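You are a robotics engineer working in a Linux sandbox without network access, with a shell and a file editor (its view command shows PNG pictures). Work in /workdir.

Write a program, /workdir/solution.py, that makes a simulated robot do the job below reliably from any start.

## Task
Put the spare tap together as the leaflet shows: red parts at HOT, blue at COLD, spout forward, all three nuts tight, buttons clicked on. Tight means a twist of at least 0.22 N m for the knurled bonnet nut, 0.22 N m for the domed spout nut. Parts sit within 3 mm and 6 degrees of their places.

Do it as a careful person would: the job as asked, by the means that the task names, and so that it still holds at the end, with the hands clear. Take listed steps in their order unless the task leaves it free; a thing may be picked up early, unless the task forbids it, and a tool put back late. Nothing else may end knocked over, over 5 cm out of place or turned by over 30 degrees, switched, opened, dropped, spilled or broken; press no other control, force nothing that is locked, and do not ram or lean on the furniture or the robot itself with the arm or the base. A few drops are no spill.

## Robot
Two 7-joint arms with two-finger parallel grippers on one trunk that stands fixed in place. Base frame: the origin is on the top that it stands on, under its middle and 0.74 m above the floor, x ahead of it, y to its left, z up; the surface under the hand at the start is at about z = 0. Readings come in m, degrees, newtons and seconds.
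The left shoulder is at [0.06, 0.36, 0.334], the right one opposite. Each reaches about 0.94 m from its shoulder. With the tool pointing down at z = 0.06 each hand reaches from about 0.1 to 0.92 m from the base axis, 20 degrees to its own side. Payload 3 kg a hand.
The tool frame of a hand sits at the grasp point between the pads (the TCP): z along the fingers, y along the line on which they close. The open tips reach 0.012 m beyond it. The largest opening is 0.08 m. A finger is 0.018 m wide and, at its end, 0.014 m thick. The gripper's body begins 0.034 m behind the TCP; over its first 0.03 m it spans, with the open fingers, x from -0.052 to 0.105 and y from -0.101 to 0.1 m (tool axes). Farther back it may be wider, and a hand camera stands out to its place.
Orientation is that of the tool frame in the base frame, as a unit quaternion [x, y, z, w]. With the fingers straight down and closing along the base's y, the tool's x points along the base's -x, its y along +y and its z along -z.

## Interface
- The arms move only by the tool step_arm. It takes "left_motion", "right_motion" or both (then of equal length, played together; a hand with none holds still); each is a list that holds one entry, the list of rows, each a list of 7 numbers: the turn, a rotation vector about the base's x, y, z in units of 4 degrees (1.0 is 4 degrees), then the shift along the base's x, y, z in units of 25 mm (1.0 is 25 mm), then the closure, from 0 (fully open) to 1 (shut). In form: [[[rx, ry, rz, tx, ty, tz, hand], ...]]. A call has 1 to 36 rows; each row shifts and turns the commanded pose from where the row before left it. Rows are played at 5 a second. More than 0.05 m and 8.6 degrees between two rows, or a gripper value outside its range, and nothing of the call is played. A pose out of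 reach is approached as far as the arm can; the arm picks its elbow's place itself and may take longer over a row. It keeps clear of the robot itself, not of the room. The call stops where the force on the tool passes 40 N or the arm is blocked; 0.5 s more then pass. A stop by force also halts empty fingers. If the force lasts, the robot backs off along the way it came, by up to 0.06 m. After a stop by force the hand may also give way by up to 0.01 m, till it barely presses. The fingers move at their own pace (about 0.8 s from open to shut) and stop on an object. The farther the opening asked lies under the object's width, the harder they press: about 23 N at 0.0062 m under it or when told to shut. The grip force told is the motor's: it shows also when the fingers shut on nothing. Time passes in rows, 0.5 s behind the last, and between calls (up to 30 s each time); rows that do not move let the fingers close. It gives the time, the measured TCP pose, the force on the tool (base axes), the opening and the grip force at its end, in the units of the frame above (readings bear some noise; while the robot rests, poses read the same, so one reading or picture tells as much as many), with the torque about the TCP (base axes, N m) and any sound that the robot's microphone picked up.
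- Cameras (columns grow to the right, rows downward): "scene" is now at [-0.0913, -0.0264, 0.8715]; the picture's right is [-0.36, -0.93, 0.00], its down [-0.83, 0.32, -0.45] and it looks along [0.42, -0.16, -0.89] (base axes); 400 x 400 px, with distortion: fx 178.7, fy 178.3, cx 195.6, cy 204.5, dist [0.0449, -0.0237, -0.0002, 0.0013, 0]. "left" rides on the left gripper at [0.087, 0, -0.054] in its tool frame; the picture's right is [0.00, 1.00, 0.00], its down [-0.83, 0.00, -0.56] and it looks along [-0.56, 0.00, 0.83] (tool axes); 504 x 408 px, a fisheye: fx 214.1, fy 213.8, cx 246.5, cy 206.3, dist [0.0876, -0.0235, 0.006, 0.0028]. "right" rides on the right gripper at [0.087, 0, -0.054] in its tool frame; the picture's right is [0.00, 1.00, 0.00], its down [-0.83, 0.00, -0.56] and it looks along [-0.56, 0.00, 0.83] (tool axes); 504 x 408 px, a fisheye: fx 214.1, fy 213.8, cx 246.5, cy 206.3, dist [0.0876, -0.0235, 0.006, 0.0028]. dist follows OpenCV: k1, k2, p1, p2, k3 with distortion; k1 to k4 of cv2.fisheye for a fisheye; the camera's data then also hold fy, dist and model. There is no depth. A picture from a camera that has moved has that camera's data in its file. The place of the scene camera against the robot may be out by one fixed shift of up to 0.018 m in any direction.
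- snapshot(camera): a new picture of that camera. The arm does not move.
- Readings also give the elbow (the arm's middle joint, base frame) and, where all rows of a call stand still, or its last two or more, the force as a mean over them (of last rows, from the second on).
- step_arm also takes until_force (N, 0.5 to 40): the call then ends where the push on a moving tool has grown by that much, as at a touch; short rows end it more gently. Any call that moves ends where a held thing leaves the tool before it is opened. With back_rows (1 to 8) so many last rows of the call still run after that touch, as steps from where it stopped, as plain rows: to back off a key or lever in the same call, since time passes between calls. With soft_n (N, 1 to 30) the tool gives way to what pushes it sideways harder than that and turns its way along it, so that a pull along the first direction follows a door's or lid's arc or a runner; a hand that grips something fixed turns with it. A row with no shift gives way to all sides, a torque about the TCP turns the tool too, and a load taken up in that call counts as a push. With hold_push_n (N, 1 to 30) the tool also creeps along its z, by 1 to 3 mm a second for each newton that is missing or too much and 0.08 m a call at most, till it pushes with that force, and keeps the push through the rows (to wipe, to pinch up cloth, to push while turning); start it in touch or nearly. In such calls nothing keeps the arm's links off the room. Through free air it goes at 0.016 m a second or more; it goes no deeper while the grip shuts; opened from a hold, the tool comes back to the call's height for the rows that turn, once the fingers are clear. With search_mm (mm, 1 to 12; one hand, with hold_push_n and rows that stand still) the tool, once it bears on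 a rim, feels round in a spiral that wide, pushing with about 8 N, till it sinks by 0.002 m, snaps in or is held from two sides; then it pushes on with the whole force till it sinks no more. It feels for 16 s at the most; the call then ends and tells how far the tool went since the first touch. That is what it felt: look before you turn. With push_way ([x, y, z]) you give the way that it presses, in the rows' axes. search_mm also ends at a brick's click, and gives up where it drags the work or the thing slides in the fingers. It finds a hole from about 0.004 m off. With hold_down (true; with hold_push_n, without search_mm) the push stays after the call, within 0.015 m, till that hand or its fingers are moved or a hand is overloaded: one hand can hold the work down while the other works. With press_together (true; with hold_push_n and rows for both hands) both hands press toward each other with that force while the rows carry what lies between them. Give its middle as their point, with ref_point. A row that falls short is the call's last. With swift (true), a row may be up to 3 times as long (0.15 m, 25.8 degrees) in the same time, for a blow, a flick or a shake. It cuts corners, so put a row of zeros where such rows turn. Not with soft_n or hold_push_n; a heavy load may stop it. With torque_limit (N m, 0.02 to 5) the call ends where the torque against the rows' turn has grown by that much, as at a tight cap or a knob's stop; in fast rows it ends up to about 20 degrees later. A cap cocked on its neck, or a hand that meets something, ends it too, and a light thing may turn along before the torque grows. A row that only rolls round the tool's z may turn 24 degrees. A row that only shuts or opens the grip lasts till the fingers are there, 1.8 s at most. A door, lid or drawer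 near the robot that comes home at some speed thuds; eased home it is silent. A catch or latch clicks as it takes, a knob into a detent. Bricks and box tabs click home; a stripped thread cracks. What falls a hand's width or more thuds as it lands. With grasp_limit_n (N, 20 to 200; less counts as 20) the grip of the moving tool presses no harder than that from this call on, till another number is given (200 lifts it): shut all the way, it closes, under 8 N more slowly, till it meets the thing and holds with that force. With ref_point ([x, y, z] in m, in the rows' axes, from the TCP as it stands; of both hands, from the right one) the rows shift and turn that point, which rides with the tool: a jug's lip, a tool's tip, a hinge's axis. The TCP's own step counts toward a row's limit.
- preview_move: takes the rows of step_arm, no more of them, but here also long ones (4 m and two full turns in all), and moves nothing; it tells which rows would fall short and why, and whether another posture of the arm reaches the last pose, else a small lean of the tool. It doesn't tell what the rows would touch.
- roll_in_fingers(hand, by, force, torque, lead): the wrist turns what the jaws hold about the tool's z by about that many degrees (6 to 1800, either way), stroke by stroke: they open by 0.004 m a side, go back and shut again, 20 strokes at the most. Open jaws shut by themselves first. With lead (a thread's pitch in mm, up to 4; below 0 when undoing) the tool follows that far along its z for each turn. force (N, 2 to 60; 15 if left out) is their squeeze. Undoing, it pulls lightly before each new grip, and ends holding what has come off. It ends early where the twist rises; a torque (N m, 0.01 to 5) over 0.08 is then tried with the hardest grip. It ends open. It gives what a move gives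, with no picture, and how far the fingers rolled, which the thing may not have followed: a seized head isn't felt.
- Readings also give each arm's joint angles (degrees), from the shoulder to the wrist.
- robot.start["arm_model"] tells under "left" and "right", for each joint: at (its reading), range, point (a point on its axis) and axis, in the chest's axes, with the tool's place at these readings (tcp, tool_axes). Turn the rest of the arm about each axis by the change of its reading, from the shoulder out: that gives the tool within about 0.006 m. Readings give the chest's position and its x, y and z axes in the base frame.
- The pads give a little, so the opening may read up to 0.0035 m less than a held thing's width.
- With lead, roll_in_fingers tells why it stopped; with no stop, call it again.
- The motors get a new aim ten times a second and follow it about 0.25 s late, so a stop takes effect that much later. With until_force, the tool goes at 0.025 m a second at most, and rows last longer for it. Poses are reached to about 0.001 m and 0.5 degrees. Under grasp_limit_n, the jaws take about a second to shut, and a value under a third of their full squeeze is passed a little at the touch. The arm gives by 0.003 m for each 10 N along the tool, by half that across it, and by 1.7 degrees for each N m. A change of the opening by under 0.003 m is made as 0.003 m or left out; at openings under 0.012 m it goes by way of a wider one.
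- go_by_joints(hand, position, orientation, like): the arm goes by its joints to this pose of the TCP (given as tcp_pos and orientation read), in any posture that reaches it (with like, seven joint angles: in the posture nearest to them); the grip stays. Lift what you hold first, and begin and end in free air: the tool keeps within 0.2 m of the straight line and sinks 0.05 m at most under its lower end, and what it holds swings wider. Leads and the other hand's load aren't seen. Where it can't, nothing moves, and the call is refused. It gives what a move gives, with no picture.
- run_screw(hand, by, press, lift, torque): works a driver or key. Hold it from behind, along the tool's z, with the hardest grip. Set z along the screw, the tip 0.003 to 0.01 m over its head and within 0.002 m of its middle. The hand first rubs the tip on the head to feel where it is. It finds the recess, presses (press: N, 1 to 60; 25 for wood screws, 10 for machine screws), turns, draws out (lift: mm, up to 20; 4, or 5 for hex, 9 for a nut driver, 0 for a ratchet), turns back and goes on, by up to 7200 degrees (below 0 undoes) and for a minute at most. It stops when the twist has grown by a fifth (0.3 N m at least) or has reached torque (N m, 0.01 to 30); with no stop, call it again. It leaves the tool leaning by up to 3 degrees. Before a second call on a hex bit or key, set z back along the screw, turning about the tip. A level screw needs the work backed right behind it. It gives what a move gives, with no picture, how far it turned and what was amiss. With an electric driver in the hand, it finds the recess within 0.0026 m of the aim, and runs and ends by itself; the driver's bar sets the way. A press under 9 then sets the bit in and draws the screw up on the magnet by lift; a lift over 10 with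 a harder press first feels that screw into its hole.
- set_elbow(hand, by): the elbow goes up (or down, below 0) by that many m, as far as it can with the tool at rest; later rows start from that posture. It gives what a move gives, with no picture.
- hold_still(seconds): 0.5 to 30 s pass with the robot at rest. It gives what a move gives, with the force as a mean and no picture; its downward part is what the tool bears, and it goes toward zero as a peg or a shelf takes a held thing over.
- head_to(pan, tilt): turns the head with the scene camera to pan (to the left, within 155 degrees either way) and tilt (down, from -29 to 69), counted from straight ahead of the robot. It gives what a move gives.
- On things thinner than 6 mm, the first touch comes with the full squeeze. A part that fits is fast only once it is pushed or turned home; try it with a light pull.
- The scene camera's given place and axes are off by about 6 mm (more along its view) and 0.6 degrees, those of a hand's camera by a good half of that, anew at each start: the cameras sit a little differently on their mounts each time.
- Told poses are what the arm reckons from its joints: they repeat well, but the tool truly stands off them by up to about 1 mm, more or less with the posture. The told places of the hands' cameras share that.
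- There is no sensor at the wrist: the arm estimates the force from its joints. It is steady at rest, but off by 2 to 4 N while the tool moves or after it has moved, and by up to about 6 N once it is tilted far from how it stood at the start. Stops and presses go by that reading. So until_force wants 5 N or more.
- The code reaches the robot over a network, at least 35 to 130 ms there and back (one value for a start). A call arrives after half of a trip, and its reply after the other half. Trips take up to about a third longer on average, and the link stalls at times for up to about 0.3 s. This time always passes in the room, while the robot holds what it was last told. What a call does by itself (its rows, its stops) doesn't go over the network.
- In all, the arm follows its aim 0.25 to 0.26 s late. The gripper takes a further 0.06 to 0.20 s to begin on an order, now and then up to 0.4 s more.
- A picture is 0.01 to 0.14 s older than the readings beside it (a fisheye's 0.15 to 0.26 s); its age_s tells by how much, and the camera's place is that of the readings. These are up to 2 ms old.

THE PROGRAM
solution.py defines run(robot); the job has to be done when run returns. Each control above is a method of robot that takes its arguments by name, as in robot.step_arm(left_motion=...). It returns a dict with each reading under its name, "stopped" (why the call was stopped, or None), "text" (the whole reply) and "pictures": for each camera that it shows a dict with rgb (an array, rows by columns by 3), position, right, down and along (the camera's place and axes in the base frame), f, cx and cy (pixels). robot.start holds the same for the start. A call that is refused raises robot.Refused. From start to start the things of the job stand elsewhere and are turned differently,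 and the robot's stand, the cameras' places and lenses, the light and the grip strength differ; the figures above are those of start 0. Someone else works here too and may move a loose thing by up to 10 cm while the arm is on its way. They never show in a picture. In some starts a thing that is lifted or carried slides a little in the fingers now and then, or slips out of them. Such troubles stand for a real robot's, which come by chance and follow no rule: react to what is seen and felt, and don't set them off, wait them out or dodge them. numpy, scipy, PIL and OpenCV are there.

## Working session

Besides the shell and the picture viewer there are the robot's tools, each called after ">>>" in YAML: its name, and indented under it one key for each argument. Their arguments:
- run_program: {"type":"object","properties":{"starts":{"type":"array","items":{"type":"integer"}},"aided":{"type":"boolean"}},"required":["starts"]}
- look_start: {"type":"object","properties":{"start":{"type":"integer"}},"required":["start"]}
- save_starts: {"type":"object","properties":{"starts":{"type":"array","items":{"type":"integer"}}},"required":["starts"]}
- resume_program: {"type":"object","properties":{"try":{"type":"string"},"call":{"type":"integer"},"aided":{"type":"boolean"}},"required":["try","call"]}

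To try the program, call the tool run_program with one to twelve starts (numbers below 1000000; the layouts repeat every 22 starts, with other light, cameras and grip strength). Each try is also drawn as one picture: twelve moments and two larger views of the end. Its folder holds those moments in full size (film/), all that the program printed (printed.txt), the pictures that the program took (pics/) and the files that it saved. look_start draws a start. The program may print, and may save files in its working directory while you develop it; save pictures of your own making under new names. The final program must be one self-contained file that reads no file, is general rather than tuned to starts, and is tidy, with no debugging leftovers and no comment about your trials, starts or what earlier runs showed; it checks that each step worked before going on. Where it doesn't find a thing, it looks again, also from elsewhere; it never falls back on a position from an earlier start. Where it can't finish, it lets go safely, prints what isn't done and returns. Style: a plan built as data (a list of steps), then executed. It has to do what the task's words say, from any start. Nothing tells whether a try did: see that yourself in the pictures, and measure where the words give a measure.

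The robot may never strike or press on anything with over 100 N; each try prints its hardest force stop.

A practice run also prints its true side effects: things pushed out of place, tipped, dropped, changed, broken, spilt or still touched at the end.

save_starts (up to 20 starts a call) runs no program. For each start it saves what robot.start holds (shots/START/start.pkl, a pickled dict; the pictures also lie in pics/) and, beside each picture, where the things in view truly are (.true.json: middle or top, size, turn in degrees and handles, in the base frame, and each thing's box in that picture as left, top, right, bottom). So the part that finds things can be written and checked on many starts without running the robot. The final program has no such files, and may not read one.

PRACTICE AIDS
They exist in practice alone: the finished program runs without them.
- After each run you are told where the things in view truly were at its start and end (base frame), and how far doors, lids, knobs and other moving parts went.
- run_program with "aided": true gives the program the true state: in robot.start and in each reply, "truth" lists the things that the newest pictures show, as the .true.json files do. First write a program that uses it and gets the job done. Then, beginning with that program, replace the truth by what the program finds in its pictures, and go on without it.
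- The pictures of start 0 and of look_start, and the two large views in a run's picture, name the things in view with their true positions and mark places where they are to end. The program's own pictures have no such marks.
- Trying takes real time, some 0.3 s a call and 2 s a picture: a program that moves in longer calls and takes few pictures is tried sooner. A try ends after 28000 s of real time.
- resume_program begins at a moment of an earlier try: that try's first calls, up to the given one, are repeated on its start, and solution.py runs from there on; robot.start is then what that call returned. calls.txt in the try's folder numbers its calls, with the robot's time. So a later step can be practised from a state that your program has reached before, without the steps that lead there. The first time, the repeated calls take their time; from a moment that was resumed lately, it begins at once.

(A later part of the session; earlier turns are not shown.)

```bash
cd /workdir; sed -n 201,560p src/j_handle.py
```

```text
            return np.inf
        other = self.other(arm)
        base = min((arm.shoulder[:2], other.shoulder[:2]), key=lambda base: length(pose.p[:2] - base))
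        if length(pose.p[:2] - base) < 0.22 and np.hypot(*((pose @ HAND_BODY)[:, :2] - base).T).min() < BASE_CLEARANCE:
            return np.inf
        return (BODY_COST[relief.body_room(arm, pose)] + twist / 150 + 4 * ramp(spare, 0.025, 0) + 2 * (arm is self.helper)
                + 4 * ramp(arm.spare_reach(pose + UP * LIFT), 0.012, 0)
                + 16 * ramp(length(arm.wrist(pose) - other.shoulder), 0.32, 0.2)
                + sum(cost for snag, cost in arm.snags if length(pose.p - snag.p) < 0.015 and angle_apart(pose.R, snag.R) < 25))

    def approaches(self, seen, without=(), coming=()):
        """The ways to take up a part, the best first."""
        relief = self.bench.relief(without=[seen, *without], coming=coming)
        found = list(self.rate(seen, relief))
        for jaws, awkward in ((TIGHT_JAWS, AWKWARD), (RAKING_JAWS, 2 * AWKWARD)):
            if least_cost(found) > awkward:
                found += self.rate(seen, relief, True, jaws)
        return sorted(found, key=lambda approach: approach.cost)

    def shoves(self, seen):
        """The ways to shove a part to where the fixed things leave room to take it up, the best first."""
        bench, found = self.bench, []
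        fixed, others, everything = (bench.relief(without=things) for things in (bench.loose, [seen], []))
        for heading, distance in itertools.product(range(0, 360, 30 if seen.kind is SPOUT else 15), (0.025, 0.045, 0.07)):
            way = turn("z", heading) @ vec(distance, 0, 0)
            shifts = np.linspace(0, way, 6)
            if others.room(np.concatenate([shoved(seen, shift).core for shift in shifts[1:]])) < 0:
                continue
            then = least_cost(self.rate(shoved(seen, way), fixed))
            for pose, bears in shoving_poses(seen, way) if then < np.inf else ():
                fingers = pose @ finger_points(FULL_OPENING)
                room = FINGER_COST[others.room(np.concatenate(fingers + shifts[:, None]))]
                if room == np.inf or seen.kind is not RING and everything.room(np.concatenate([fingers, pose @ HAND_BODY])) == BLOCKED:
                    continue
                for arm in self.arms:
                    cost = max(self.arm_cost(arm, pose + shift, others) for shift in shifts[::5])
                    cost += then + room + bears + distance / 0.02 + self.finger_cost(seen, fingers)
                    if cost < np.inf:
                        found.append(Approach(cost, arm, seen.pose.inverse() @ pose, FULL_OPENING, shove=way + unit(way) * 0.004, bears=bears))
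        return sorted(found, key=lambda approach: approach.cost)

    def look_closely(self, arm, seen, relief):
        """The part as the hand's camera sees it now, or None if it is not there."""
        views = self.look_twice(arm, seen.middle, relief)
        if seen.kind is SPOUT:
            now = fit_spout(views, seen.pose, (3, 2))
            return now if now.score > FAINT and length(now.middle - seen.middle) < 0.006 else None
        self.bench.screen(views)
        views = [view for view in views if view.shows(seen.middle[None])[0]] or views
        now = sight_among(views, seen.kind, [seen.pose], 0.006)[0] if seen.fallen else sight_again(views, seen)
        return now if now.score > 0.36 else None

    def come_down(self, seen, approaches):
        """Bring a hand down to a part by the first approach that has a way; gives that, or None if the part has gone."""
        bench, kind = self.bench, seen.kind
        relief, everything = bench.relief(without=[seen]), bench.relief()
        for approach in itertools.islice(unlike(approaches), 40):
            arm = approach.arm
            arm.closure = 1 - max(seen.width + PLAY, approach.opening) / FULL_OPENING
            hover, goal = approach.hover(seen), approach.goal(seen)
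            slant = [pose for pose in straight(hover, goal, 0.006) if length((pose.p - goal.p)[:2]) > 0.003]
            if self.is_clear(arm, slant, everything, GRAZE) and self.try_go(arm, hover, relief, [goal]):
                break
            arm.snags.append((goal, 2 * AWKWARD))
        else:
            raise Trouble(f"no arm finds a way to the {kind.name}")
        now = self.look_closely(arm, seen, relief)
        if now is None:
            bench.forget(seen)
            self.look_for(seen)
            return None
        seen.pose = now.pose
        goal = approach.goal(seen)
        arm.closure = 1 - approach.opening / FULL_OPENING
        arm.move(approach.hover(seen))
        if arm.feel(goal, 8, 4 * MM) and arm.pose.p[2] > goal.p[2] + 0.002:
            arm.snags.append((goal, AWKWARD))
            raise Trouble(f"the hand met something over the {kind.name}")
        bench.forget(seen)
        return approach

    def take(self, seen, approaches):
        """Take up a part; gives the approach by which that was done, or None if the part has gone."""
        approach = self.come_down(seen, approaches)
        if approach:
            arm = approach.arm
            short = arm.pose.R.T @ (approach.goal(seen).p - arm.pose.p)
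            self.close_on(arm, replace(seen, pose=approach.grasp.inverse() + short))
            arm.move(arm.pose + UP * 0.004)
            arm.move(approach.hover(seen), 0.012)
            self.check_grip(arm)
        return approach

    def shove(self, seen, most_cost):
        """Shove a part out of a tight place; tells whether there was a way to."""
        shoves = [approach for approach in self.shoves(seen) if approach.cost < most_cost]
        approach = shoves and self.come_down(seen, shoves)
        if approach:
            arm = approach.arm
            arm.snags.append((arm.pose, AWKWARD))
            if approach.bears:
                arm.play([arm.pose] * 8 + straight(arm.pose, arm.pose + approach.shove, 3 * MM),
                         hold_push_n=approach.bears, push_way=[0, 0, -1])
            else:
                arm.feel(arm.pose + approach.shove, 12, 4 * MM)
                arm.move(arm.pose + unit(approach.shove) * -0.002)
            self.withdraw(arm)
            self.look_for(shoved(seen, approach.shove))
        return bool(shoves)

    @staticmethod
    def withdraw(arm):
        arm.move(arm.within_reach(arm.pose + UP * 0.05), 0.012)

    def close_on(self, arm, held, squeeze=None):
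        arm.play([arm.pose])
        arm.set_opening(0, grasp_limit_n=squeeze or held.kind.grip.squeeze)
        arm.play([arm.pose] * 2, give=4)
        arm.held = held
        self.check_grip(arm)

    @staticmethod
    def check_grip(arm):
        if not arm.grips():
            raise Trouble(f"the {arm.held.kind.name} is not between the fingers as it should be")

    @staticmethod
    def let_go(arm):
        """Open the jaws; gives the part as it then stands."""
        seen = replace(arm.held, pose=arm.pose @ arm.held.pose)
        arm.set_opening(seen.width + PLAY)
        arm.held = None
        return seen

    def passes(self, giver):
        """The grips in which the other hand can take the spout, each as (cost, angle between the hands, grasp).

        The working hand is to end with a grip from above, which it can take from a hand that grips from below.
        """
        giving, final = giver.held.pose.inverse(), giver is self.helper
        for apart, station, yaw in itertools.product((*range(-180, -99, 10), *range(100, 181, 10)), (0.04, 0.085, 0.1, 0.115, 0.125), (0, 180)):
            grasp = tube_grasp(station, roll_round_tube(giving) + apart, yaw)
            roll = abs(roll_round_tube(grasp))
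            gap = min(hands_gap(giving, grasp + grasp.R[:, 2] * -back) for back in (0, 0.03, 0.06))
            if gap > 0.006 and SPOUT_SHAPE.distance(grasp @ HAND_BODY[::3]).min() > 0.004:
                aim = roll / 15 + 4 * station + yaw / 360 if final else max(125 - roll, 0) / 15 + 30 * max(0.1 - station, 0)
                yield aim + ramp(gap, 0.016, 0.006) + abs(abs(apart) - 150) / 200, apart, grasp

    def meetings(self, giver):
        """Where the hands can meet ahead of the robot, each leaning to its own side: (the spout's pose, the taker's grasp)."""
        taker, giving, options = self.other(giver), giver.held.pose.inverse(), []
        for cost, apart, grasp in sorted(self.passes(giver), key=lambda option: option[0])[:40]:
            for x, skew in itertools.product((0.44, 0.5), (-25, 0, 25)):
                heading = skew + 180 * (apart * taker.sign > 0)
                tube = Pose(vec(x, 0, 0.3), turn("z", heading) @ turn("x", -apart / 2 - roll_round_tube(giving)))
                spout = tube @ Pose(vec(-0.075, 0, 0)) @ TUBE.inverse()
                strain = sum(ramp(abs(arm.twist(pose)), 100, TWIST_RANGE) + 2 * ramp(arm.spare_reach(pose), 0.14, 0)
                             for arm, pose in ((giver, spout @ giving), (taker, spout @ grasp @ Pose(UP * -STAND_OFF))))
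                options.append((cost + strain + abs(skew) / 200, spout, grasp))
        return [option[1:] for option in sorted(options, key=lambda option: option[0])]

    def hand_over(self, giver):
        """Pass the spout to the other hand; gives that arm."""
        taker, relief, stand_off = self.other(giver), self.bench.relief(), Pose(UP * -STAND_OFF)
        taker.closure = 0.4
        self.park(taker)
        for spout, grasp in self.meetings(giver)[:80]:
            if (self.route(taker, spout @ grasp @ stand_off, relief, [spout @ grasp])
                    and self.try_go(giver, spout @ giver.held.pose.inverse(), relief, [spout @ giver.held.pose.inverse() @ stand_off])
                    and self.try_go(taker, spout @ grasp @ stand_off, relief, [spout @ grasp], alone=False)):
                break
        else:
            raise Trouble("the hands find no way to meet")
        goal = giver.pose @ giver.held.pose @ grasp
        taker.move(goal @ Pose(UP * -0.06))
        if taker.feel(goal, 8, 5 * MM):
            taker.move(goal @ stand_off)
            raise Trouble("the hands met")
        self.close_on(taker, Sighting(SPOUT, grasp.inverse()))
        self.let_go(giver)
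        giver.set_opening(0.048)
        giver.move(giver.pose @ stand_off)
        self.check_grip(taker)
        return taker

    def right_the_spout(self, arm):
        """Pass the spout from hand to hand until it can be set down upright; gives the arm that then holds it."""
        for _ in range(6):
            if abs(roll_round_tube(arm.held.pose.inverse())) < MOST_ROLL:
                break
            arm = self.hand_over(arm)
        return arm

    def bare_spots(self, arm):
        """Poses for what the hand holds, on bare spots that the working arm reaches well; the best first."""
        bench, held = self.bench, arm.held
        relief = bench.relief(coming=self.assembled)
        heights = relief.grown[0.0]
        to_any, to_tall = (ndimage.distance_transform_edt(~taken) * TABLE.cell
                           for taken in ((heights > 0) | (bench.clutter > 0.5) | ~bench.top, heights > 0.04))
        bare = np.minimum(to_any, to_tall / 2)
        spots = [xy for xy in TABLE.xy[::8, ::8].reshape(-1, 2) if 0.32 < length(xy - self.worker.shoulder[:2]) < 0.65
                 and length(xy - self.helper.shoulder[:2]) > 0.3 and 0.15 < xy[0] < bench.tap.p[0] + 0.03 and xy[1] < 0.22]
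        options, attitude = [], release(held)
        again = next_grasp(replace(held, pose=attitude))
        for yaw in range(0, 360, 30):
            turned = Pose(np.zeros(3), turn("z", yaw)) @ attitude
            points = turned @ held.kind.shape.skin[::5]
            for xy in spots:
                part = turned + vec(*xy, 0)
                gap = min(bare[TABLE.cells(points + vec(*xy, 0))].min(), 0.04)
                if gap > 0.008:
                    then = min(self.arm_cost(self.worker, part @ again, relief), 40) if again else 0
                    options.append((length(xy - arm.pose.p[:2]) / 30 + abs(wrap(yaw)) / 1e5 - gap + then / 200, part))
        return [part for _, part in sorted(options, key=lambda option: option[0])]

    def set_aside(self, arm):
        """Set what the hand holds down on a bare spot."""
        if arm.held.kind is SPOUT:
            arm = self.right_the_spout(arm)
        relief = self.bench.relief()
        poses = (part @ arm.held.pose.inverse() for part in self.bare_spots(arm))
        poses = (pose for pose in poses
                 if arm.reaches(pose) and arm.reaches(pose + UP * LIFT) and relief.body_room(arm, pose) >= 0.005)
        for pose in itertools.islice(poses, 0, 120, 4):
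            if self.try_go(arm, pose + UP * LIFT, relief):
                break
        else:
            raise Trouble(f"there is no bare spot for the {arm.held.kind.name}")
        if not arm.feel(pose + UP * 0.006, 6, 4 * MM):
            arm.feel(pose + UP * -0.002, 6, 1.2 * MM)
        seen = self.let_go(arm)
        if seen.kind is not SPOUT:
            R = seen.pose.R if seen.fallen else np.eye(3)
            seen = replace(seen, pose=settled(seen.kind, R) + seen.middle * (1, 1, 0), examined=not seen.fallen)
        self.bench.loose.append(seen)
        arm.move(arm.pose + UP * LIFT)
        if seen.kind is SPOUT:
            self.spout_moved = True
            self.look_for(seen)

    def look_for(self, last):
        """Look round the place where a part was last known to be."""
        views = self.scan(last.middle, 40 * len(self.bench.inspected))
        if last.kind is SPOUT:
            self.bench.note_spout(views, Grid.around(last.middle, 0.2, TABLE.cell), last.pose)

    def examine(self, last):
        """Look at a part that may have tumbled from above and from its sides, to tell how it rests."""
        bench, place = self.bench, vec(*last.middle[:2], last.skin[:, 2].min())
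        place[2] = min(place[2].clip(0), bench.fixtures[TABLE.cells(place)])
        views = [self.peek(place, heading, 0.1, place[2] + 0.13) for heading in range(0, 360, 90)]
        views = [view for view in [*views, self.peek(place, 180, 0.02, place[2] + 0.19)] if view]
        bench.forget(last)
        bench.screen(views)
        views = nearest_views(views, place + UP * 0.01, 5)
        seen = views and sight_at_rest(views, last.kind, place)
        if seen and seen.score > LIKELY:
            bench.loose.append(right_way_round(views, seen, last.pose.R[:, 2]))
            bench.inspected.append(place)
        elif not bench.was_inspected(last):
            self.look_for(last)

    def move_aside(self, seen, most_cost=np.inf):
        """Take a part to a bare spot; tells whether that was done."""
        approaches = [approach for approach in self.approaches(seen) if approach.cost < most_cost]
        approach = approaches and self.take(seen, approaches)
        if approach:
            self.bench.clutter[TABLE.cells(seen.skin)] = 1
            self.set_aside(approach.arm)
        return bool(approach)

    def find(self, kind, count=1):
        """So many sure sightings of this kind; while they are lacking, the hands look again and from elsewhere."""
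        bench = self.bench

        def in_a_blind_spot():
            self.look_for(Sighting(kind, Pose(bench.blind_spot() - kind.shape.skin.mean(0))))

        def round_the_spout():
            for spout in bench.sightings(SPOUT):
                self.scan(spout.middle, 60)

        def under_the_spout():
            for spout in bench.sightings(SPOUT):
                if not self.spout_moved and self.move_aside(spout):
                    self.scan(spout.middle)

        def round_the_ports():
            for port in PORTS.values() if kind in bench.upset else ():
                self.look_for(Sighting(kind, bench.tap @ Pose(port)))

        def everywhere():
            bench.upset |= {kind} - {SPOUT}
            views = [view for pictures in self.sweep((-0.04, 0.05, 0.02)).values() for view in pictures]
            bench.screen(views)
            if kind is SPOUT:
                bench.note_spout(views, TABLE)
            bench.note_parts(views, TABLE)
        searches = iter([round_the_ports, round_the_spout, *[in_a_blind_spot] * 3, under_the_spout, everywhere, *[in_a_blind_spot] * 2])
        while True:
            found = bench.sightings(kind)[:count]
            doubtful = next((seen for seen in found if seen.score < SURE and not bench.was_inspected(seen)), None)
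            if tumbled := next((seen for seen in found if not seen.examined), None):
                self.examine(tumbled)
            elif doubtful:
                bench.forget(doubtful)
                self.look_for(doubtful)
            elif len(found) == count:
                return found
            elif search := next(searches, None):
                search()
            else:
                raise Trouble(f"a {kind.name} is nowhere to be seen")

    def make_room(self, seen, cost):
        """Deal with a neighbour that makes this part hard to take up; tells whether there was one."""
        def gap(other):
            return other.kind.shape.distance(other.pose.local(seen.skin[::20])).min()
        neighbours = sorted((other for other in self.bench.believed() if other is not seen and gap(other) < 0.11), key=gap)
        hindering = []
        for other in neighbours:
            hindering.append(other)
            if least_cost(self.approaches(seen, without=hindering)) < cost - AWKWARD:
                if not other.examined:
                    self.examine(other)
                    return True
                if other.score < LIKELY and not self.bench.was_inspected(other):
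                    self.bench.forget(other)
                    self.look_for(other)
                    return True
                return self.move_aside(other, cost)
        return False

    def fetch(self, kind):
        """Bring a part of this kind into the working hand, in a grip that suits its fitting."""
        regrips = 0
        for _ in range(10):
            seen = self.find(kind)[0]
            approaches = sorted(self.approaches(seen), key=lambda approach: approach.cost + 10 * regrips * (not approach.suits))
            cost = least_cost(approaches)
            if cost > 2 * AWKWARD and (self.shove(seen, cost - 4) or self.make_room(seen, cost)):
                continue
            approach = self.take(seen, approaches)
            if approach and approach.suits:
                return
            if approach:
                self.set_aside(approach.arm)
                regrips += 1
        raise Trouble(f"the {kind.name} could not be taken up")
```

```bash
cd /workdir; cat src/k_fit.py src/l_plan.py src/m_run.py
```

```text
# ---------------------------------------------------------------- fitting the parts

@dataclass(frozen=True)
class Aim:
    """What the camera finds on a port: a shape round its axis, from which height up, and its tone."""
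    shape: Shape
    low: float
    tone: object

    @property
    def top(self):
        return self.shape.skin[:, 2].max()


@dataclass(frozen=True, eq=False)
class Step:
    """One part onto one port.

    The part's foot is led down to the height rests, pushed with so many newtons, and belongs at the height home.
    It gets there by that push, with a click, by a drop or by screwing. A swivel turns the fitted spout forward.
    """
    kind: Kind
    port: str
    aim: Aim
    rests: float
    home: float
    push: float = 6.0
    by: str = "push"

    @property
    def name(self):
        place = "facing forward" if self.by == "swivel" else "on the post" if self.port == "post" else f"at {self.port.upper()}"
        return f"{self.kind.name} {place}"

    def placed(self, tap):
        """The part as it is to end."""
        return Sighting(self.kind, tap @ Pose(PORTS[self.port] * (1, 1, 0) + UP * self.home, turn("z", 180)))


THREAD_PITCH = 1.5 * MM
HOVER = 0.028
STROKE = 135        # the wrist's twist either side of its middle while screwing
NUT_DRAG = 3.0      # the domed nut takes the spout this far round with it as it comes tight
POST_TOP = Shape.turned([(102, 103.1, 12.35)], [(103.1, 7.4)])


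def port_colours(view, axis, low, high):
    """The colours on the side of a brass port that faces the camera, in level arcs between two heights."""
    toward = unit((view.pose.p - axis) * (1, 1, 0))
    arc = np.array([turn("z", angle) @ toward * PORT_RADIUS for angle in range(-35, 36, 7)])
    return view.colours(axis + arc + np.multiply.outer(np.arange(low, high, 0.002), UP)[:, None])[0]


def shows_home(view, step, axis):
    """Whether a picture shows the part on its place: by its colour, or else by how much of the brass port it hides."""
    look, top, hides = step.kind.look, PORTS[step.port][2], step.home + step.kind.height
    if look.tone in (red, blue):
        return silhouette([view], look.face, Pose(axis + UP * step.home), look.tone, look.contrast, level_shifts(0.003)).max() > 0.3
    bare = goldenness(port_colours(view, axis, hides + 0.005, top - 0.001)) > 0.08
    hidden = brass(port_colours(view, axis, DECK + 0.002, min(hides - 0.005, top))) < 0.25
    return step.kind.radius < PORT_RADIUS or (all(bare.mean(1) > 0.4) and hidden.sum() >= 0.7 * hidden.size)


class Fitter(Handler):
    """Carries out the steps of the plan."""

    def __init__(self, robot):
        super().__init__(robot)
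        self.axes = {}      # by step, of the port on which its part has been left
        self.turned = collections.Counter()     # by step, how far its nut has been screwed
        self.step = None    # the one in hand
        self.lost = []      # parts that are yet to be looked for, as they were last known
        self.troubled = False

    def attitudes(self, step, axis, grasp, relief):
        """A part's orientations on its port that leave the hand room in this grasp, the best first."""
        arm, options = self.worker, []
        for yaw in range(130, 231, 10) if step.kind is SPOUT else range(0, 360, 10):
            R = self.bench.tap.R @ turn("z", yaw + NUT_DRAG)
            pose = Pose(axis + UP * step.rests, R) @ grasp
            hover = pose + UP * (step.aim.top + HOVER - step.rests)
            room = relief.body_room(arm, pose)
            if room >= 0.002 and arm.reaches(pose) and arm.reaches(hover):
                twist = STROKE if step.by == "screw" else arm.twist(arm.pose) / 2
                cost = abs(yaw - 180) / 5 if step.kind is SPOUT else abs(arm.twist(pose) - twist) / 60
                options.append((cost + BODY_COST[room] + 4 * ramp(min(map(arm.spare_reach, (pose, hover))), 0.01, 0), R))
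        return [R for _, R in sorted(options, key=lambda option: option[0])]

    def come_over(self, step, axis, grasp):
        """Take the hand to where it holds a part over its port in this grasp; gives the part's orientation."""
        relief = self.bench.relief(bare_port=step.port)
        for R in self.attitudes(step, axis, grasp, relief)[:6]:
            if self.try_go(self.worker, Pose(axis + UP * (step.aim.top + HOVER), R) @ grasp, relief):
                return R
        raise Trouble(f"the hand has no room for the {step.name}")

    def sight_port(self, step, axis):
        """The port's axis as the camera sees it past what the hand holds."""
        arm = self.worker
        views = self.look_twice(arm, axis, self.bench.relief(bare_port=step.port))
        self.check_grip(arm)
        for view in views:
            view.blank(view.tool @ arm.held.skin)
        pose, share = fit_pose(views, step.aim.shape, Pose(axis), upright(views), (5, 3, 2, 1.5),
                               creases=False, tone=step.aim.tone, spacing=0.7 * MM, lowest=step.aim.low)
        return pose.p * (1, 1, 0) if share > 0.1 and length(pose.p - axis) < 0.006 else axis

    def lower(self, step, axis, R):
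        """Lead the part down onto its place and push it home; gives the port's axis."""
        arm, axis = self.worker, self.sight_port(step, axis)

        def with_foot_at(height):
            return Pose(axis + UP * height, R) @ arm.held.pose.inverse()

        def is_down():
            return "snap" in arm.heard if step.by == "click" else (arm.pose @ arm.held.pose).p[2] < step.rests + 0.003
        arm.move(with_foot_at(step.aim.top + 0.006), 0.012)
        arm.heard = ""
        for attempt, push in enumerate(step.push * vec(1, 1.4, 1.4)):
            if attempt == 2:
                arm.play([arm.pose] * 2, hold_push_n=8, search_mm=4, push_way=[0, 0, -1])
            if not is_down():
                arm.feel(with_foot_at(step.rests - (step.by != "drop") * (0.002 + 0.0003 * push)), push, 1.5 * MM)
            if is_down() or not arm.grips():
                break
        self.check_grip(arm)
        if not is_down():
            raise Trouble(f"the {step.name} does not go in")
        return axis

    def line_up(self, axis, R, height):
        """Hold the spout's hub upright over its post by looks down the bore; gives the post's axis."""
        arm, shifts = self.worker, level_shifts(0.005, 0.15 * MM)
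        for _ in range(4):
            arm.move(Pose(axis + UP * height, R) @ arm.held.pose.inverse(), 0.008)
            view = arm.look()
            spout = hub_in_view(view, view.tool @ arm.held.pose)
            if spout is None:
                raise Trouble("the spout's hub is not where the hand should hold it")
            arm.held.pose = arm.pose.inverse() @ spout
            axis = axis + shifts[silhouette([view], POST_TOP, Pose(axis), None, 12, shifts).argmax()]
            if length((spout.p - axis)[:2]) < 0.5 * MM and angle_between(spout.R[:, 2], UP) < 0.8:
                break
        return axis

    def lower_spout(self, step, axis, R):
        """Lead the spout's hub down its post till it is home, or at least safely on; gives the post's axis."""
        arm = self.worker
        for _ in range(3):
            for clearance in (HOVER, 0.007):
                axis = self.line_up(axis, R, step.aim.top + clearance)
            for _ in range(2):
                if not arm.feel(Pose(axis + UP * step.rests, R) @ arm.held.pose.inverse(), step.push, 1.5 * MM):
                    break
            self.check_grip(arm)
            if (arm.pose @ arm.held.pose).p[2] < step.aim.top - 0.018:
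                return axis
        raise Trouble("the spout does not go onto its post")

    def press_home(self, step, axis):
        """Push a part that is stuck on its port down: a button by its top, the others with a fingertip on either side."""
        arm, top = self.worker, max(step.home + step.kind.height, 0.076)
        arm.closure = 0.97 if step.by == "click" else 1 - 2 * (PORT_RADIUS + 0.002) / FULL_OPENING
        grasp = Pose(UP * 0.012, pointing_down())
        R = self.come_over(replace(step, kind=RING, rests=top), axis, grasp)
        arm.feel(Pose(axis + UP * (top - 0.003 - 0.0003 * step.push), R) @ grasp, max(step.push, 12), 2 * MM)
        self.withdraw(arm)

    def screw(self, step, axis):
        """Run the nut down its thread in strokes of the wrist until it twice resists at once, and tighten it."""
        arm, grip = self.worker, step.kind.grip
        grasp = part_grasp(step.kind, 0, 0)
        low = step.home + grasp.p[2] + 0.001

        def stroke(twist, height, stride, **options):
            start, angle = arm.pose, twist - arm.twist(arm.pose)
            shift = vec(*axis[:2], height) - start.p
            count = int(max(abs(angle) / stride, length(shift) / MM)) + 1
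            arm.play([Pose(start.p + shift * k / count, turn("z", angle * k / count) @ start.R)
                      for k in range(1, count + 1)], **options)
            return arm.twist(start) - arm.twist(arm.pose)

        def take_hold():
            arm.set_opening(grip.width + 1.4 * PLAY)
            stroke(STROKE, low + THREAD_PITCH * 0.6, 22)
            self.close_on(arm, Sighting(step.kind, grasp.inverse()), squeeze=32)
        if not arm.held:
            arm.closure = 1 - (grip.width + 1.4 * PLAY) / FULL_OPENING
            arm.feel(Pose(axis + UP * step.rests, self.come_over(step, axis, grasp)) @ grasp, 8, 4 * MM)
            take_hold()
        strokes = []
        while len(strokes) < 2 or max(strokes[-2:]) > 45:
            if len(strokes) == 12:
                raise Trouble(f"the {step.name} does not come tight")
            lead = (arm.twist(arm.pose) + STROKE) / 360 * THREAD_PITCH
            strokes.append(stroke(-STROKE, arm.pose.p[2] - lead, 12, give=4, torque_limit=0.35))
            self.turned[step] += strokes[-1]
            take_hold()
        stroke(STROKE - 70, low, 4, give=4)
        if self.turned[step] < 600:
            raise Trouble(f"the {step.name} binds before it is home")

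    def confirm(self, step, axis):
        """See that the part is on its place; a second and third look are from other sides."""
        view = self.worker.look()
        for heading in (150, 210):
            if view and shows_home(view, step, axis):
                return
            if step.by == "drop":
                self.press_home(step, axis)
            view = self.peek(axis, heading, 0.1)
        if not (view and shows_home(view, step, axis)):
            self.lost.append(step.placed(self.bench.tap))
            raise Trouble(f"the {step.name} does not show on its place")

    def sight_fitted_spout(self, spout):
        """Bring the record of the spout on its post up to date."""
        views = [view for heading in (100, 260) for view in [self.peek(spout.middle, heading, 0.1)] if view]

        def outlined(pose):
            return silhouette(views, SPOUT_SHAPE, pose, whiteness, 0.25)[0] if views else 0
        pose = max((Pose(spout.pose.p, turn("z", yaw) @ spout.pose.R) for yaw in range(-60, 61, 2)), key=outlined)
        if outlined(pose) < 0.2 or gleam(views, pose)[0] < 0.4:
            raise Trouble("the spout does not show on its post")
        spout.pose, _ = fit_pose(views, SPOUT_SHAPE, pose, [0.0007, 0.0007, 0.005, 0.01, 0.04, 0.05], about=pose)

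    def swing(self, spout, angle):
        """Take the fitted spout by its tube and turn it round the post."""
        relief = self.bench.relief(without=[spout])
        poses = [Pose(spout.pose.p, turn("z", part) @ spout.pose.R) for part in np.linspace(0, angle, int(abs(angle) / 2) + 2)]
        for approach in itertools.islice(unlike(self.approaches(spout)), 60):
            arm, path = approach.arm, [pose @ approach.grasp for pose in poses]
            arm.closure = 1 - (SPOUT.grip.width + PLAY) / FULL_OPENING
            if (all(map(arm.reaches, path)) and self.is_clear(arm, path, relief, 0.002)
                    and self.try_go(arm, arm.within_reach(path[0] + UP * LIFT), relief, path)):
                break
        else:
            raise Trouble("no arm finds a way to turn the spout")
        if not arm.feel(path[0], 8, 4 * MM):
            arm.set_opening(SPOUT.grip.width - 0.001)
            arm.play(path + path[-1:], give=4, until_force=20)
            arm.set_opening(SPOUT.grip.width + PLAY)
            spout.pose = poses[-1]
        self.withdraw(arm)

    def swivel(self, step):
        """See that the spout is down on its post and faces forward, and put right what is not so."""
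        spout = next(seen for seen in self.bench.fitted if seen.kind is SPOUT)
        nut = next((done for done in self.axes if done.kind is DOMED_NUT), None)
        goal = step.placed(self.bench.tap).pose
        lead, leeway = (0, 4) if nut else (NUT_DRAG, 1.8)
        for _ in range(5):
            self.sight_fitted_spout(spout)
            angle = wrap(bearing(goal.R[:, 0]) + lead - bearing(spout.pose.R[:, 0]))
            if abs(angle) > leeway:
                self.swing(spout, angle)
                if nut:
                    self.finish(nut)
            elif spout.pose.p[2] > step.home + 0.004 and not nut:
                self.press_home(step, goal.p * (1, 1, 0))
            else:
                return
        raise Trouble("the spout does not come to its place")

    def finish(self, step):
        """Screw a part on if it is a nut, let go of it and check it."""
        arm = self.worker
        try:
            if step.by == "screw":
                self.screw(step, self.axes[step])
        finally:
            if arm.held:
                self.let_go(arm)
        self.withdraw(arm)
        if step.kind is not SPOUT:
            self.confirm(step, self.axes[step])

    def note_fitted(self, step, axis, R):
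        self.axes[step] = axis
        self.bench.fitted.append(Sighting(step.kind, Pose(axis + UP * step.home, R)))

    def carry_out(self, step):
        """Do what is left to do of a step."""
        self.step = step
        if step.by == "swivel":
            return self.swivel(step)
        if step not in self.axes:
            self.fetch(step.kind)
            axis = step.placed(self.bench.tap).pose.p * (1, 1, 0)
            R = self.come_over(step, axis, self.worker.held.pose.inverse())
            self.note_fitted(step, (self.lower_spout if step.kind is SPOUT else self.lower)(step, axis, R), R)
        self.finish(step)

    def clear_the_way(self, plan):
        """Find all parts, and move aside those that the hand could hardly take up once the steps before theirs are done."""
        plan = [step for step in plan if step.by != "swivel"]
        self.assembled = [step.placed(self.bench.tap) for step in plan]
        for kind in (SPOUT, *KINDS):
            turns = [index for index, step in enumerate(plan) if step.kind is kind]
            for seen in self.find(kind, len(turns)):
                later = least_cost(self.approaches(seen, coming=self.assembled[:turns[-1]]))
                if later > AWKWARD:
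                    self.move_aside(seen, min(later - 4, 2 * AWKWARD))

    def trace(self, lost):
        """Look for a lost part. One that was lost at its port and shows nowhere else is taken to be on it."""
        bench, step = self.bench, self.step
        goal = step.placed(bench.tap).pose if step and step.kind is lost.kind else None

        def at_the_port(seen):
            return goal is not None and length((seen.pose.p - goal.p)[:2]) < 0.008

        def count_elsewhere():
            return sum(seen.score > LIKELY and not at_the_port(seen) for seen in bench.sightings(lost.kind))
        known = count_elsewhere()
        bench.upset |= {lost.kind} - {SPOUT}
        self.look_for(lost)
        for seen in bench.sightings(lost.kind):
            if not seen.examined and seen.score < SURE:
                self.examine(seen)
        if at_the_port(lost) and count_elsewhere() > known and step in self.axes:
            del self.axes[step], bench.fitted[-1]
        elif at_the_port(lost) and count_elsewhere() <= known and step not in self.axes:
            if lost.kind is SPOUT:
                self.sight_fitted_spout(Sighting(SPOUT, goal))
            bench.loose = [seen for seen in bench.loose if not at_the_port(seen)]
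            self.note_fitted(step, goal.p * (1, 1, 0), goal.R)
            if step.push > 10:
                self.press_home(step, self.axes[step])

    def recover(self):
        """Back off after a trouble, set down what a hand still holds and look for what it has lost."""
        for arm in self.arms:
            arm.play([arm.pose] * 3)
            if arm.held and not arm.grips():
                self.lost.append(self.let_go(arm))
            if arm.pose.p[2] < 0.16:
                self.withdraw(arm)
        for arm in self.arms:
            if arm.held:
                self.set_aside(arm)
        while self.lost:
            self.trace(self.lost.pop())

    def insist(self, action, *arguments):
        """Do something, and after a trouble try again a few times; tells whether it was done."""
        for _ in range(7):
            try:
                if self.troubled and self.bench:
                    self.recover()
                self.troubled = False
                action(*arguments)
                return True
            except (Trouble, self.robot.Refused, ArithmeticError, LookupError, ValueError) as trouble:
                self.troubled = True
                print(f"Trouble: {trouble}.")
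        return False

    def stand_down(self):
        """Take the hands out of the way."""
        for arm in self.arms if self.bench else ():
            self.park(arm)

    def let_everything_go(self):
        """Lower what a hand still holds till it touches, and open the hand."""
        for arm in self.arms:
            if arm.held:
                arm.feel(arm.pose + UP * -arm.pose.p[2], 6, 4 * MM)
                self.let_go(arm)
                arm.play(straight(arm.pose, arm.pose + UP * 0.1))


# ---------------------------------------------------------------- the plan

SIDES = {"hot": red, "cold": blue}
VALVE = Aim(Shape.turned([(50, 61.4, 12.7)]), 0.052, yellowness)
FLANGE = {side: Aim(Shape.turned([(62, 64.5, 12.1), (64.5, 106.6, 4.4)]), 0.062, colour) for side, colour in SIDES.items()}
STEM = {side: Aim(FLANGE[side].shape, 0.072, colour) for side, colour in SIDES.items()}
STEM_END = {side: Aim(Shape.turned([(100, 106.6, 4.4)]), 0.102, colour) for side, colour in SIDES.items()}
POST = Aim(Shape.turned([(50, 103.1, 12.35)]), 0.07, yellowness)
POST_END = Aim(POST.shape, 0.097, yellowness)

PLAN = [
    *(Step(SEAT, side, VALVE, 0.056, 0.036) for side in SIDES),
    Step(RED_CARTRIDGE, "hot", VALVE, 0.048, 0.048),
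    Step(BLUE_CARTRIDGE, "cold", VALVE, 0.048, 0.048),
    *(Step(BONNET_NUT, side, FLANGE[side], 0.056, 0.052, by="screw") for side in SIDES),
    *(Step(KNOB, side, STEM[side], 0.070, 0.070, push=12) for side in SIDES),
    Step(RED_BUTTON, "hot", STEM_END["hot"], 0.102, 0.102, push=16, by="click"),
    Step(BLUE_BUTTON, "cold", STEM_END["cold"], 0.102, 0.102, push=16, by="click"),
    Step(DIVERTER, "post", POST, 0.080, 0.080),
    Step(RING, "post", POST, 0.088, 0.050, by="drop"),
    Step(SPOUT, "post", POST, 0.062, 0.058, by="drop"),
    Step(SPOUT, "post", POST, 0.058, 0.058, by="swivel"),
    Step(RING, "post", POST_END, 0.088, 0.088),
    Step(DOMED_NUT, "post", POST_END, 0.100, 0.096, by="screw"),
    Step(SPOUT, "post", POST_END, 0.058, 0.058, by="swivel"),
]


def run(robot):
    fitter, left_to_do = Fitter(robot), list(PLAN)
    if fitter.insist(fitter.survey):
        fitter.insist(fitter.clear_the_way, PLAN)
        while left_to_do and fitter.insist(fitter.carry_out, left_to_do[0]):
            left_to_do.pop(0)
    if not fitter.insist(fitter.stand_down):
        fitter.let_everything_go()
    for step in left_to_do:
        print(f"Not done: {step.name}.")
    if not left_to_do:
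        print("The tap is assembled.")
```

```bash
cd /workdir; cat dev/t74.py; cat dev/r1.py; cat dev/res.sh; cat dev/v.sh; cat dev/log.py; cat dev/r2.py
```

```text
from fake import *
f=resume('046_start12',5); b=f.bench
near=(np.abs(TABLE.xy[...,0])<.045)&(np.abs(TABLE.xy[...,1])<.06)&(np.abs(b.fixtures-.05)<.002); b.fixtures[near]=0; b.fixtures=stamped(b.fixtures,ROBOT_FOOT.skin)
seen=f.bench.sightings(BONNET_NUT)[0]
A=f.approaches(seen); print(len(A),[(a.arm.side,round(a.cost),a.goal(seen).R[:,2]) for a in A[:5]])
S=f.shoves(seen); print(len(S),[(a.arm.side,round(a.cost),a.bears,a.shove,a.goal(seen).R[:,2],a.goal(seen).R[:,1]) for a in S[:3]+[a for a in S if a.arm is f.worker][:3]])
others=b.relief(without=[seen]); way=vec(.07,-.02,0)
for pose,bears in shoving_poses(seen,way):
    r=others.room(pose@finger_points(.08)); br=others.body_room(f.worker,pose)
    if r>BLOCKED and br>BLOCKED: print(bears,pose.R[:,2],pose.R[:,1],pose.p,r,br,round(f.worker.twist(pose)),round(f.worker.spare_reach(pose),3),round(f.worker.spare_reach(pose+way),3),f.arm_cost(f.worker,pose,others))

_run = run
def run(robot):
    global SPY
    SPY = Spy(robot)
    try: _run(SPY)
    except Exception: say(SPY.step, brief(), quiet=False)
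    say('end', quiet=False)
#!/bin/bash
# res.sh RUN STEP [runner]: build a resuming solution with the state embedded
cd /workdir; python - "$@" <<'P'
import sys,pickle,zlib,base64,glob,os
d=glob.glob(f'/workdir/runs/{sys.argv[1]}*')[0]; raw=open(f'{d}/state{sys.argv[2]}.pkl','rb').read()
open('/tmp/st.py','w').write(f"\nimport base64\nSTATE='state{sys.argv[2]}.pkl'\nopen(STATE,'wb').write(zlib.decompress(base64.b64decode({base64.b64encode(zlib.compress(raw))!r})))\n")
print(os.path.basename(d),'call',pickle.loads(raw)['n'])
P
dev/build.sh solution.py dev/log.py /tmp/st.py ${3:-dev/r3.py}
#!/bin/bash
# v.sh RUNGLOB [from step]: compact log
for d in /workdir/runs/$1*; do echo "== $(basename $d)"; grep -h "##" $d/calls.log | grep -v "spout:\|seat:" | sed -E 's/^## \[[0-9]+ [0-9]+s\] +//; s/true-est//; s/ tilt 0\/0//; s/ +/ /g; s/\[ /[/g' | tr '\n' ';' | sed 's/STEP/\n/g' | awk -v f=${2:-0} 'NR==1&&f==0 || NR>1&&$1>=f'; echo; done
import pickle, traceback, time as _time, zlib
np.set_printoptions(precision=1, suppress=True, linewidth=200)
class Spy:
    """dev: logs calls, keeps pictures and truth"""
    def __init__(s, robot):
        s.r = robot; s.start = robot.start; s.Refused = robot.Refused; s.shots = []; s.truth = []; s.tag = ''; s.t = 0; s.f = open('calls.log', 'w'); s.n = 0; s.step = None
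    def __getattr__(s, name):
        def call(**kw):
            r = getattr(s.r, name)(**kw); s.n += 1
            if 'time_s' in r: s.t = r['time_s']
            if 'right_joint angles' in r: s.q = {k: np.array(r[k + '_joint angles']) for k in ('left', 'right')}
            if r.get('truth'): s.truth = r['truth']
            if name == 'snapshot': s.last = r['pictures'][kw['camera']]; s.truth = r.get('truth') or []
            side = 'left' if 'left_motion' in kw else 'right'
            extra = [l for l in r['text'].split('\n') if l.startswith(('heard', 'stopped')) or 'would fall' in l]
            o = {k: v for k, v in kw.items() if 'motion' not in k}
            if name == 'step_arm':
                m = np.array(kw[side + '_motion'][0]); g = lambda k: np.array(r[f'{side}_{k}'])
                print(s.n, f'{s.t:.0f}', s.tag, side[0], len(m), 'rz%.0f dz%.1f c%.2f' % (m[:, 2].sum() * 4, m[:, 5].sum() * 25, m[-1, 6]), o or '', g('tcp_pos') * 1000, 'F', g('wrist_force'), 'Tz%.2f' % g('wrist_torque')[2], 'op%.1f gf%.0f' % (g('opening') * 1000, g('gripper_force')), [e[:60] for e in extra] or '', ('\n   TEXT ' + r['text'].split('time_s')[0][:500]) if 'search_mm' in kw else '', file=s.f, flush=True)
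            elif name != 'preview_move' or extra: print(s.n, name, o, [e[:200] for e in extra], file=s.f, flush=True)
            return r
        return call
SPY = None
def say(*a, quiet=True):
    if not quiet: print(f'[{SPY.n} {SPY.t:.0f}s]', *a, flush=True)
    print(f'## [{SPY.n} {SPY.t:.0f}s]', *a, file=SPY.f, flush=True)
KEY = dict(zip(KINDS + (SPOUT,), ['rubber valve seat', 'red cart', 'blue cart', 'bonnet', 'acrylic knob', 'red index', 'blue index', 'diverter', 'bearing ring', 'domed', 'swivel spout']))
MID = dict(zip(KINDS + (SPOUT,), [vec(0, 0, z * MM) for z in (6, 30, 30, 8, 16, 5, 5, 17, 4, 13)] + [vec(.08, 0, .036)]))
def err(kind, pose):
    c = pose @ MID[kind]; T = [t for t in SPY.truth if KEY[kind] in t['name']]
    if not T: return 'no truth'
    t = min(T, key=lambda t: length(t['centre'] - c))
    return f"true-est {(t['centre'] - c) * 1000} tilt {t['tilt']}/{angle_between(pose.R[:, 2], UP):.0f}" + (f" yaw {t['yaw']}/{bearing(pose.R[:, 0]) + 90:.0f}" if kind is SPOUT else '')
def hook(cls, name, after=None, before=None):
    old = getattr(cls, name); static = isinstance(cls.__dict__.get(name), staticmethod)
    def new(*a, **k):
        tag = SPY.tag
        if name != 'look': SPY.tag = name
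        if before: before(*a, **k)
        try: r = old(*a, **k)
        finally: SPY.tag = tag
        if after: after(r, *a, **k)
        return r
    setattr(cls, name, staticmethod(new) if static else new)
def _look(v, arm):
    c = dict(SPY.last); c['rgb'] = cv2.imencode('.png', c['rgb'])[1]
    c.update(p=arm.pose.p, R=arm.pose.R, opening=arm.opening, cor=arm.correction, gain=arm.gain, side=arm.side, q=SPY.q[arm.side], tag=SPY.tag, n=SPY.n, truth=SPY.truth, step=getattr(SPY, 'step', None),
             held=arm.held and (arm.held.kind.name, arm.held.pose.p, arm.held.pose.R))
    with open('shots.pkl', 'ab') as f: pickle.dump(c, f)
    if arm.held and SPY.truth and SPY.tag != 'look_twice': say('   held', err(arm.held.kind, arm.pose @ arm.held.pose), 'op%.1f' % (arm.opening * 1000), quiet=True)
hook(Arm, 'look', _look)
def _survey(r, s):
    say('tap', s.bench.tap.p * 1000, round(bearing(s.bench.tap.R[:, 0]), 2), [(a.correction * 1000) for a in s.arms])
    say(' '.join(f'{x.kind.name}:{x.score:.2f}({x.pose.p[0]*1000:.0f},{x.pose.p[1]*1000:.0f})' for x in s.bench.loose))
hook(Scout, 'survey', _survey)
hook(Scout, 'scan', before=lambda s, p, *a: say('  scan', p * 1000))
hook(Scout, 'sweep'); hook(Scout, 'round_the_tap')
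hook(Handler, 'look_closely', lambda r, s, arm, seen, relief: say('  close', seen.kind.name, seen.pose.p[:2] * 1000, arm.side, 'lean%.0f' % angle_between(-arm.pose.R[:, 2], UP), r and f'{r.score:.2f} moved {(r.pose.p - seen.pose.p)[:2] * 1000} ' + err(r.kind, r.pose)))
hook(Handler, 'take', lambda r, s, *a: r and (r.arm.look(), None))
hook(Handler, 'set_aside', lambda r, s, arm: say('  set aside', s.bench.loose[-1].kind.name, s.bench.loose[-1].pose.p * 1000))
hook(Handler, 'hand_over', lambda r, s, g: (say('  passed', r.side, 'station', TUBE.local(r.held.pose.inverse().p)[0] * 1000 // 1, 'roll %.0f' % roll_round_tube(r.held.pose.inverse())), r.look()))
hook(Fitter, 'sight_port', lambda r, s, step, axis: say('  port', (r - axis)[:2] * 1000))
hook(Handler, 'come_down', lambda r, s, seen, A: r and (r.cost > 8 or not r.suits) and say('  c%.0f' % r.cost, 'SHOVE' * (r.shove is not None), 'unsuited' * (not r.suits)))
hook(Fitter, 'come_over')
def _ex(r, s, last):
    x = s.bench.loose[-1]; ok = x.kind is last.kind and length(x.middle - last.middle) < .03
    say('  examined', last.kind.name, '%.2f' % last.score, last.middle * 1000, '->', ('%.2f ' % x.score + err(x.kind, x.pose)) if ok else None)
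hook(Handler, 'examine', _ex)
hook(Fitter, 'trace', lambda r, s, lost: say('  traced', lost.kind.name, lost.pose.p * 1000, [(round(x.score, 2), x.middle * 1000 // 1, x.fallen) for x in s.bench.sightings(lost.kind)], 'truly', [(np.array(t['centre']) * 1000 // 1, t['tilt']) for t in SPY.truth if KEY[lost.kind] in t['name']], 'ON PORT' * (s.step in s.axes)))
hook(Fitter, 'lower', lambda r, s, step, *a: say('  foot %.1f' % ((s.worker.pose @ s.worker.held.pose).p[2] * 1000 - step.rests * 1000), s.worker.force, s.worker.heard))
hook(Fitter, 'confirm', lambda r, s, step, axis: say('  done', err(step.kind, Pose(axis + UP * step.home))))
_sh = shows_home
def shows_home(*a):
    r = _sh(*a)
    if not r: say('  NOTHOME')
    return r
hook(Fitter, 'line_up'); hook(Fitter, 'press_home', before=lambda *a: say('  PRESS')); hook(Fitter, 'swing', before=lambda s, sp, a: say('  swing %.1f' % a))
hook(Fitter, 'lower_spout', lambda r, s, step, *a: say('  foot %.1f' % ((s.worker.pose @ s.worker.held.pose).p[2] * 1000 - step.rests * 1000), s.worker.force))
hook(Fitter, 'sight_fitted_spout', lambda r, s, sp: say('  spout z%.1f' % (sp.pose.p[2] * 1000), err(SPOUT, sp.pose)))
hook(Fitter, 'screw', lambda r, s, step, axis: say('  turned %.0f' % s.turned[step]))
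_ti = Trouble.__init__
def _trouble(s, *a):
    _ti(s, *a); say('TROUBLE', a[0][:90], '@', '>'.join(f.name for f in traceback.extract_stack()[-9:-1] if f.name not in ('new', 'run', 'insist', '<module>')))
Trouble.__init__ = _trouble
def _step(s, step):
    SPY.step = PLAN.index(step); say('STEP', SPY.step, step.name)
    b = s.bench; N = lambda L: [(x.kind.name, x.pose.p, x.pose.R, x.score) for x in L]
    pickle.dump(dict(n=SPY.n, tap=(b.tap.p, b.tap.R), fixtures=b.fixtures.astype(np.float16), clutter=b.clutter.astype(np.float16), top=b.top, old_edges=b.old_edges, shown=b.shown.astype(np.float16), inspected=b.inspected, loose=N(b.loose), fitted=N(b.fitted), cor=[a.correction for a in s.arms], gain=[a.gain for a in s.arms], closure=[a.closure for a in s.arms], worker=s.arms.index(s.worker)), open(f'state{SPY.step}.pkl', 'wb'))
hook(Fitter, 'carry_out', before=_step)
def brief():
    import sys
    t, e, tb = sys.exc_info()
    return f'{t.__name__}: {e} @ ' + ' > '.join(f'{f.name}:{f.lineno}' for f in traceback.extract_tb(tb) if f.name not in ('new', 'run'))

def restore(f, path):
    st = pickle.load(open(path, 'rb')); N = lambda L: [Sighting(BYNAME[n], Pose(p, R), sc) for n, p, R, sc in L]
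    b = f.bench = Bench.__new__(Bench); b.tap = Pose(*st['tap']); b.fixtures = st['fixtures'].astype(np.float32); b.clutter = st['clutter'].astype(np.float32)
    b.top = st.get('top', TABLE.xy[..., 1] > -0.5); b.upset = set(); b.old_edges = st.get('old_edges', {}); b.shown = st['shown'].astype(np.float32); b.inspected = st['inspected']; f.assembled = [s.placed(b.tap) for s in PLAN if s.by != 'swivel']; b.loose, b.fitted = N(st['loose']), N(st['fitted']); f.worker = f.arms[st['worker']]; f.helper = f.arms[1 - st['worker']]
    for a, c, g, k in zip(f.arms, st['cor'], st['gain'], st['closure']): a.correction, a.gain, a.closure = c, g, k
BYNAME = {k.name: k for k in KINDS + (SPOUT,)}

_lower = Fitter.lower
def lower(self, step, axis, R):
    if step.kind is not SPOUT: return _lower(self, step, axis, R)
    arm = self.worker; SPY.tag = 'spout'
    for h in (.109, .097, .080, .062):
        arm.feel(Pose(axis + UP * h, R) @ arm.held.pose.inverse(), 6, 2 * MM); arm.look()
Fitter.lower = lower
def run(robot):
    global SPY
    SPY = Spy(robot); f = Fitter(SPY)
    try:
        f.survey(); f.assembled = [s.placed(f.bench.tap) for s in PLAN]
        for step in PLAN[10:13]:
            for k in range(2):
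                try:
                    f.carry_out(step); break
                except Trouble:
                    say(SPY.step, brief(), quiet=False); f.recover()
        f.go(f.worker, f.worker.parking); say('finished', quiet=False)
    except Exception:
        say(SPY.step, brief(), quiet=False)
```

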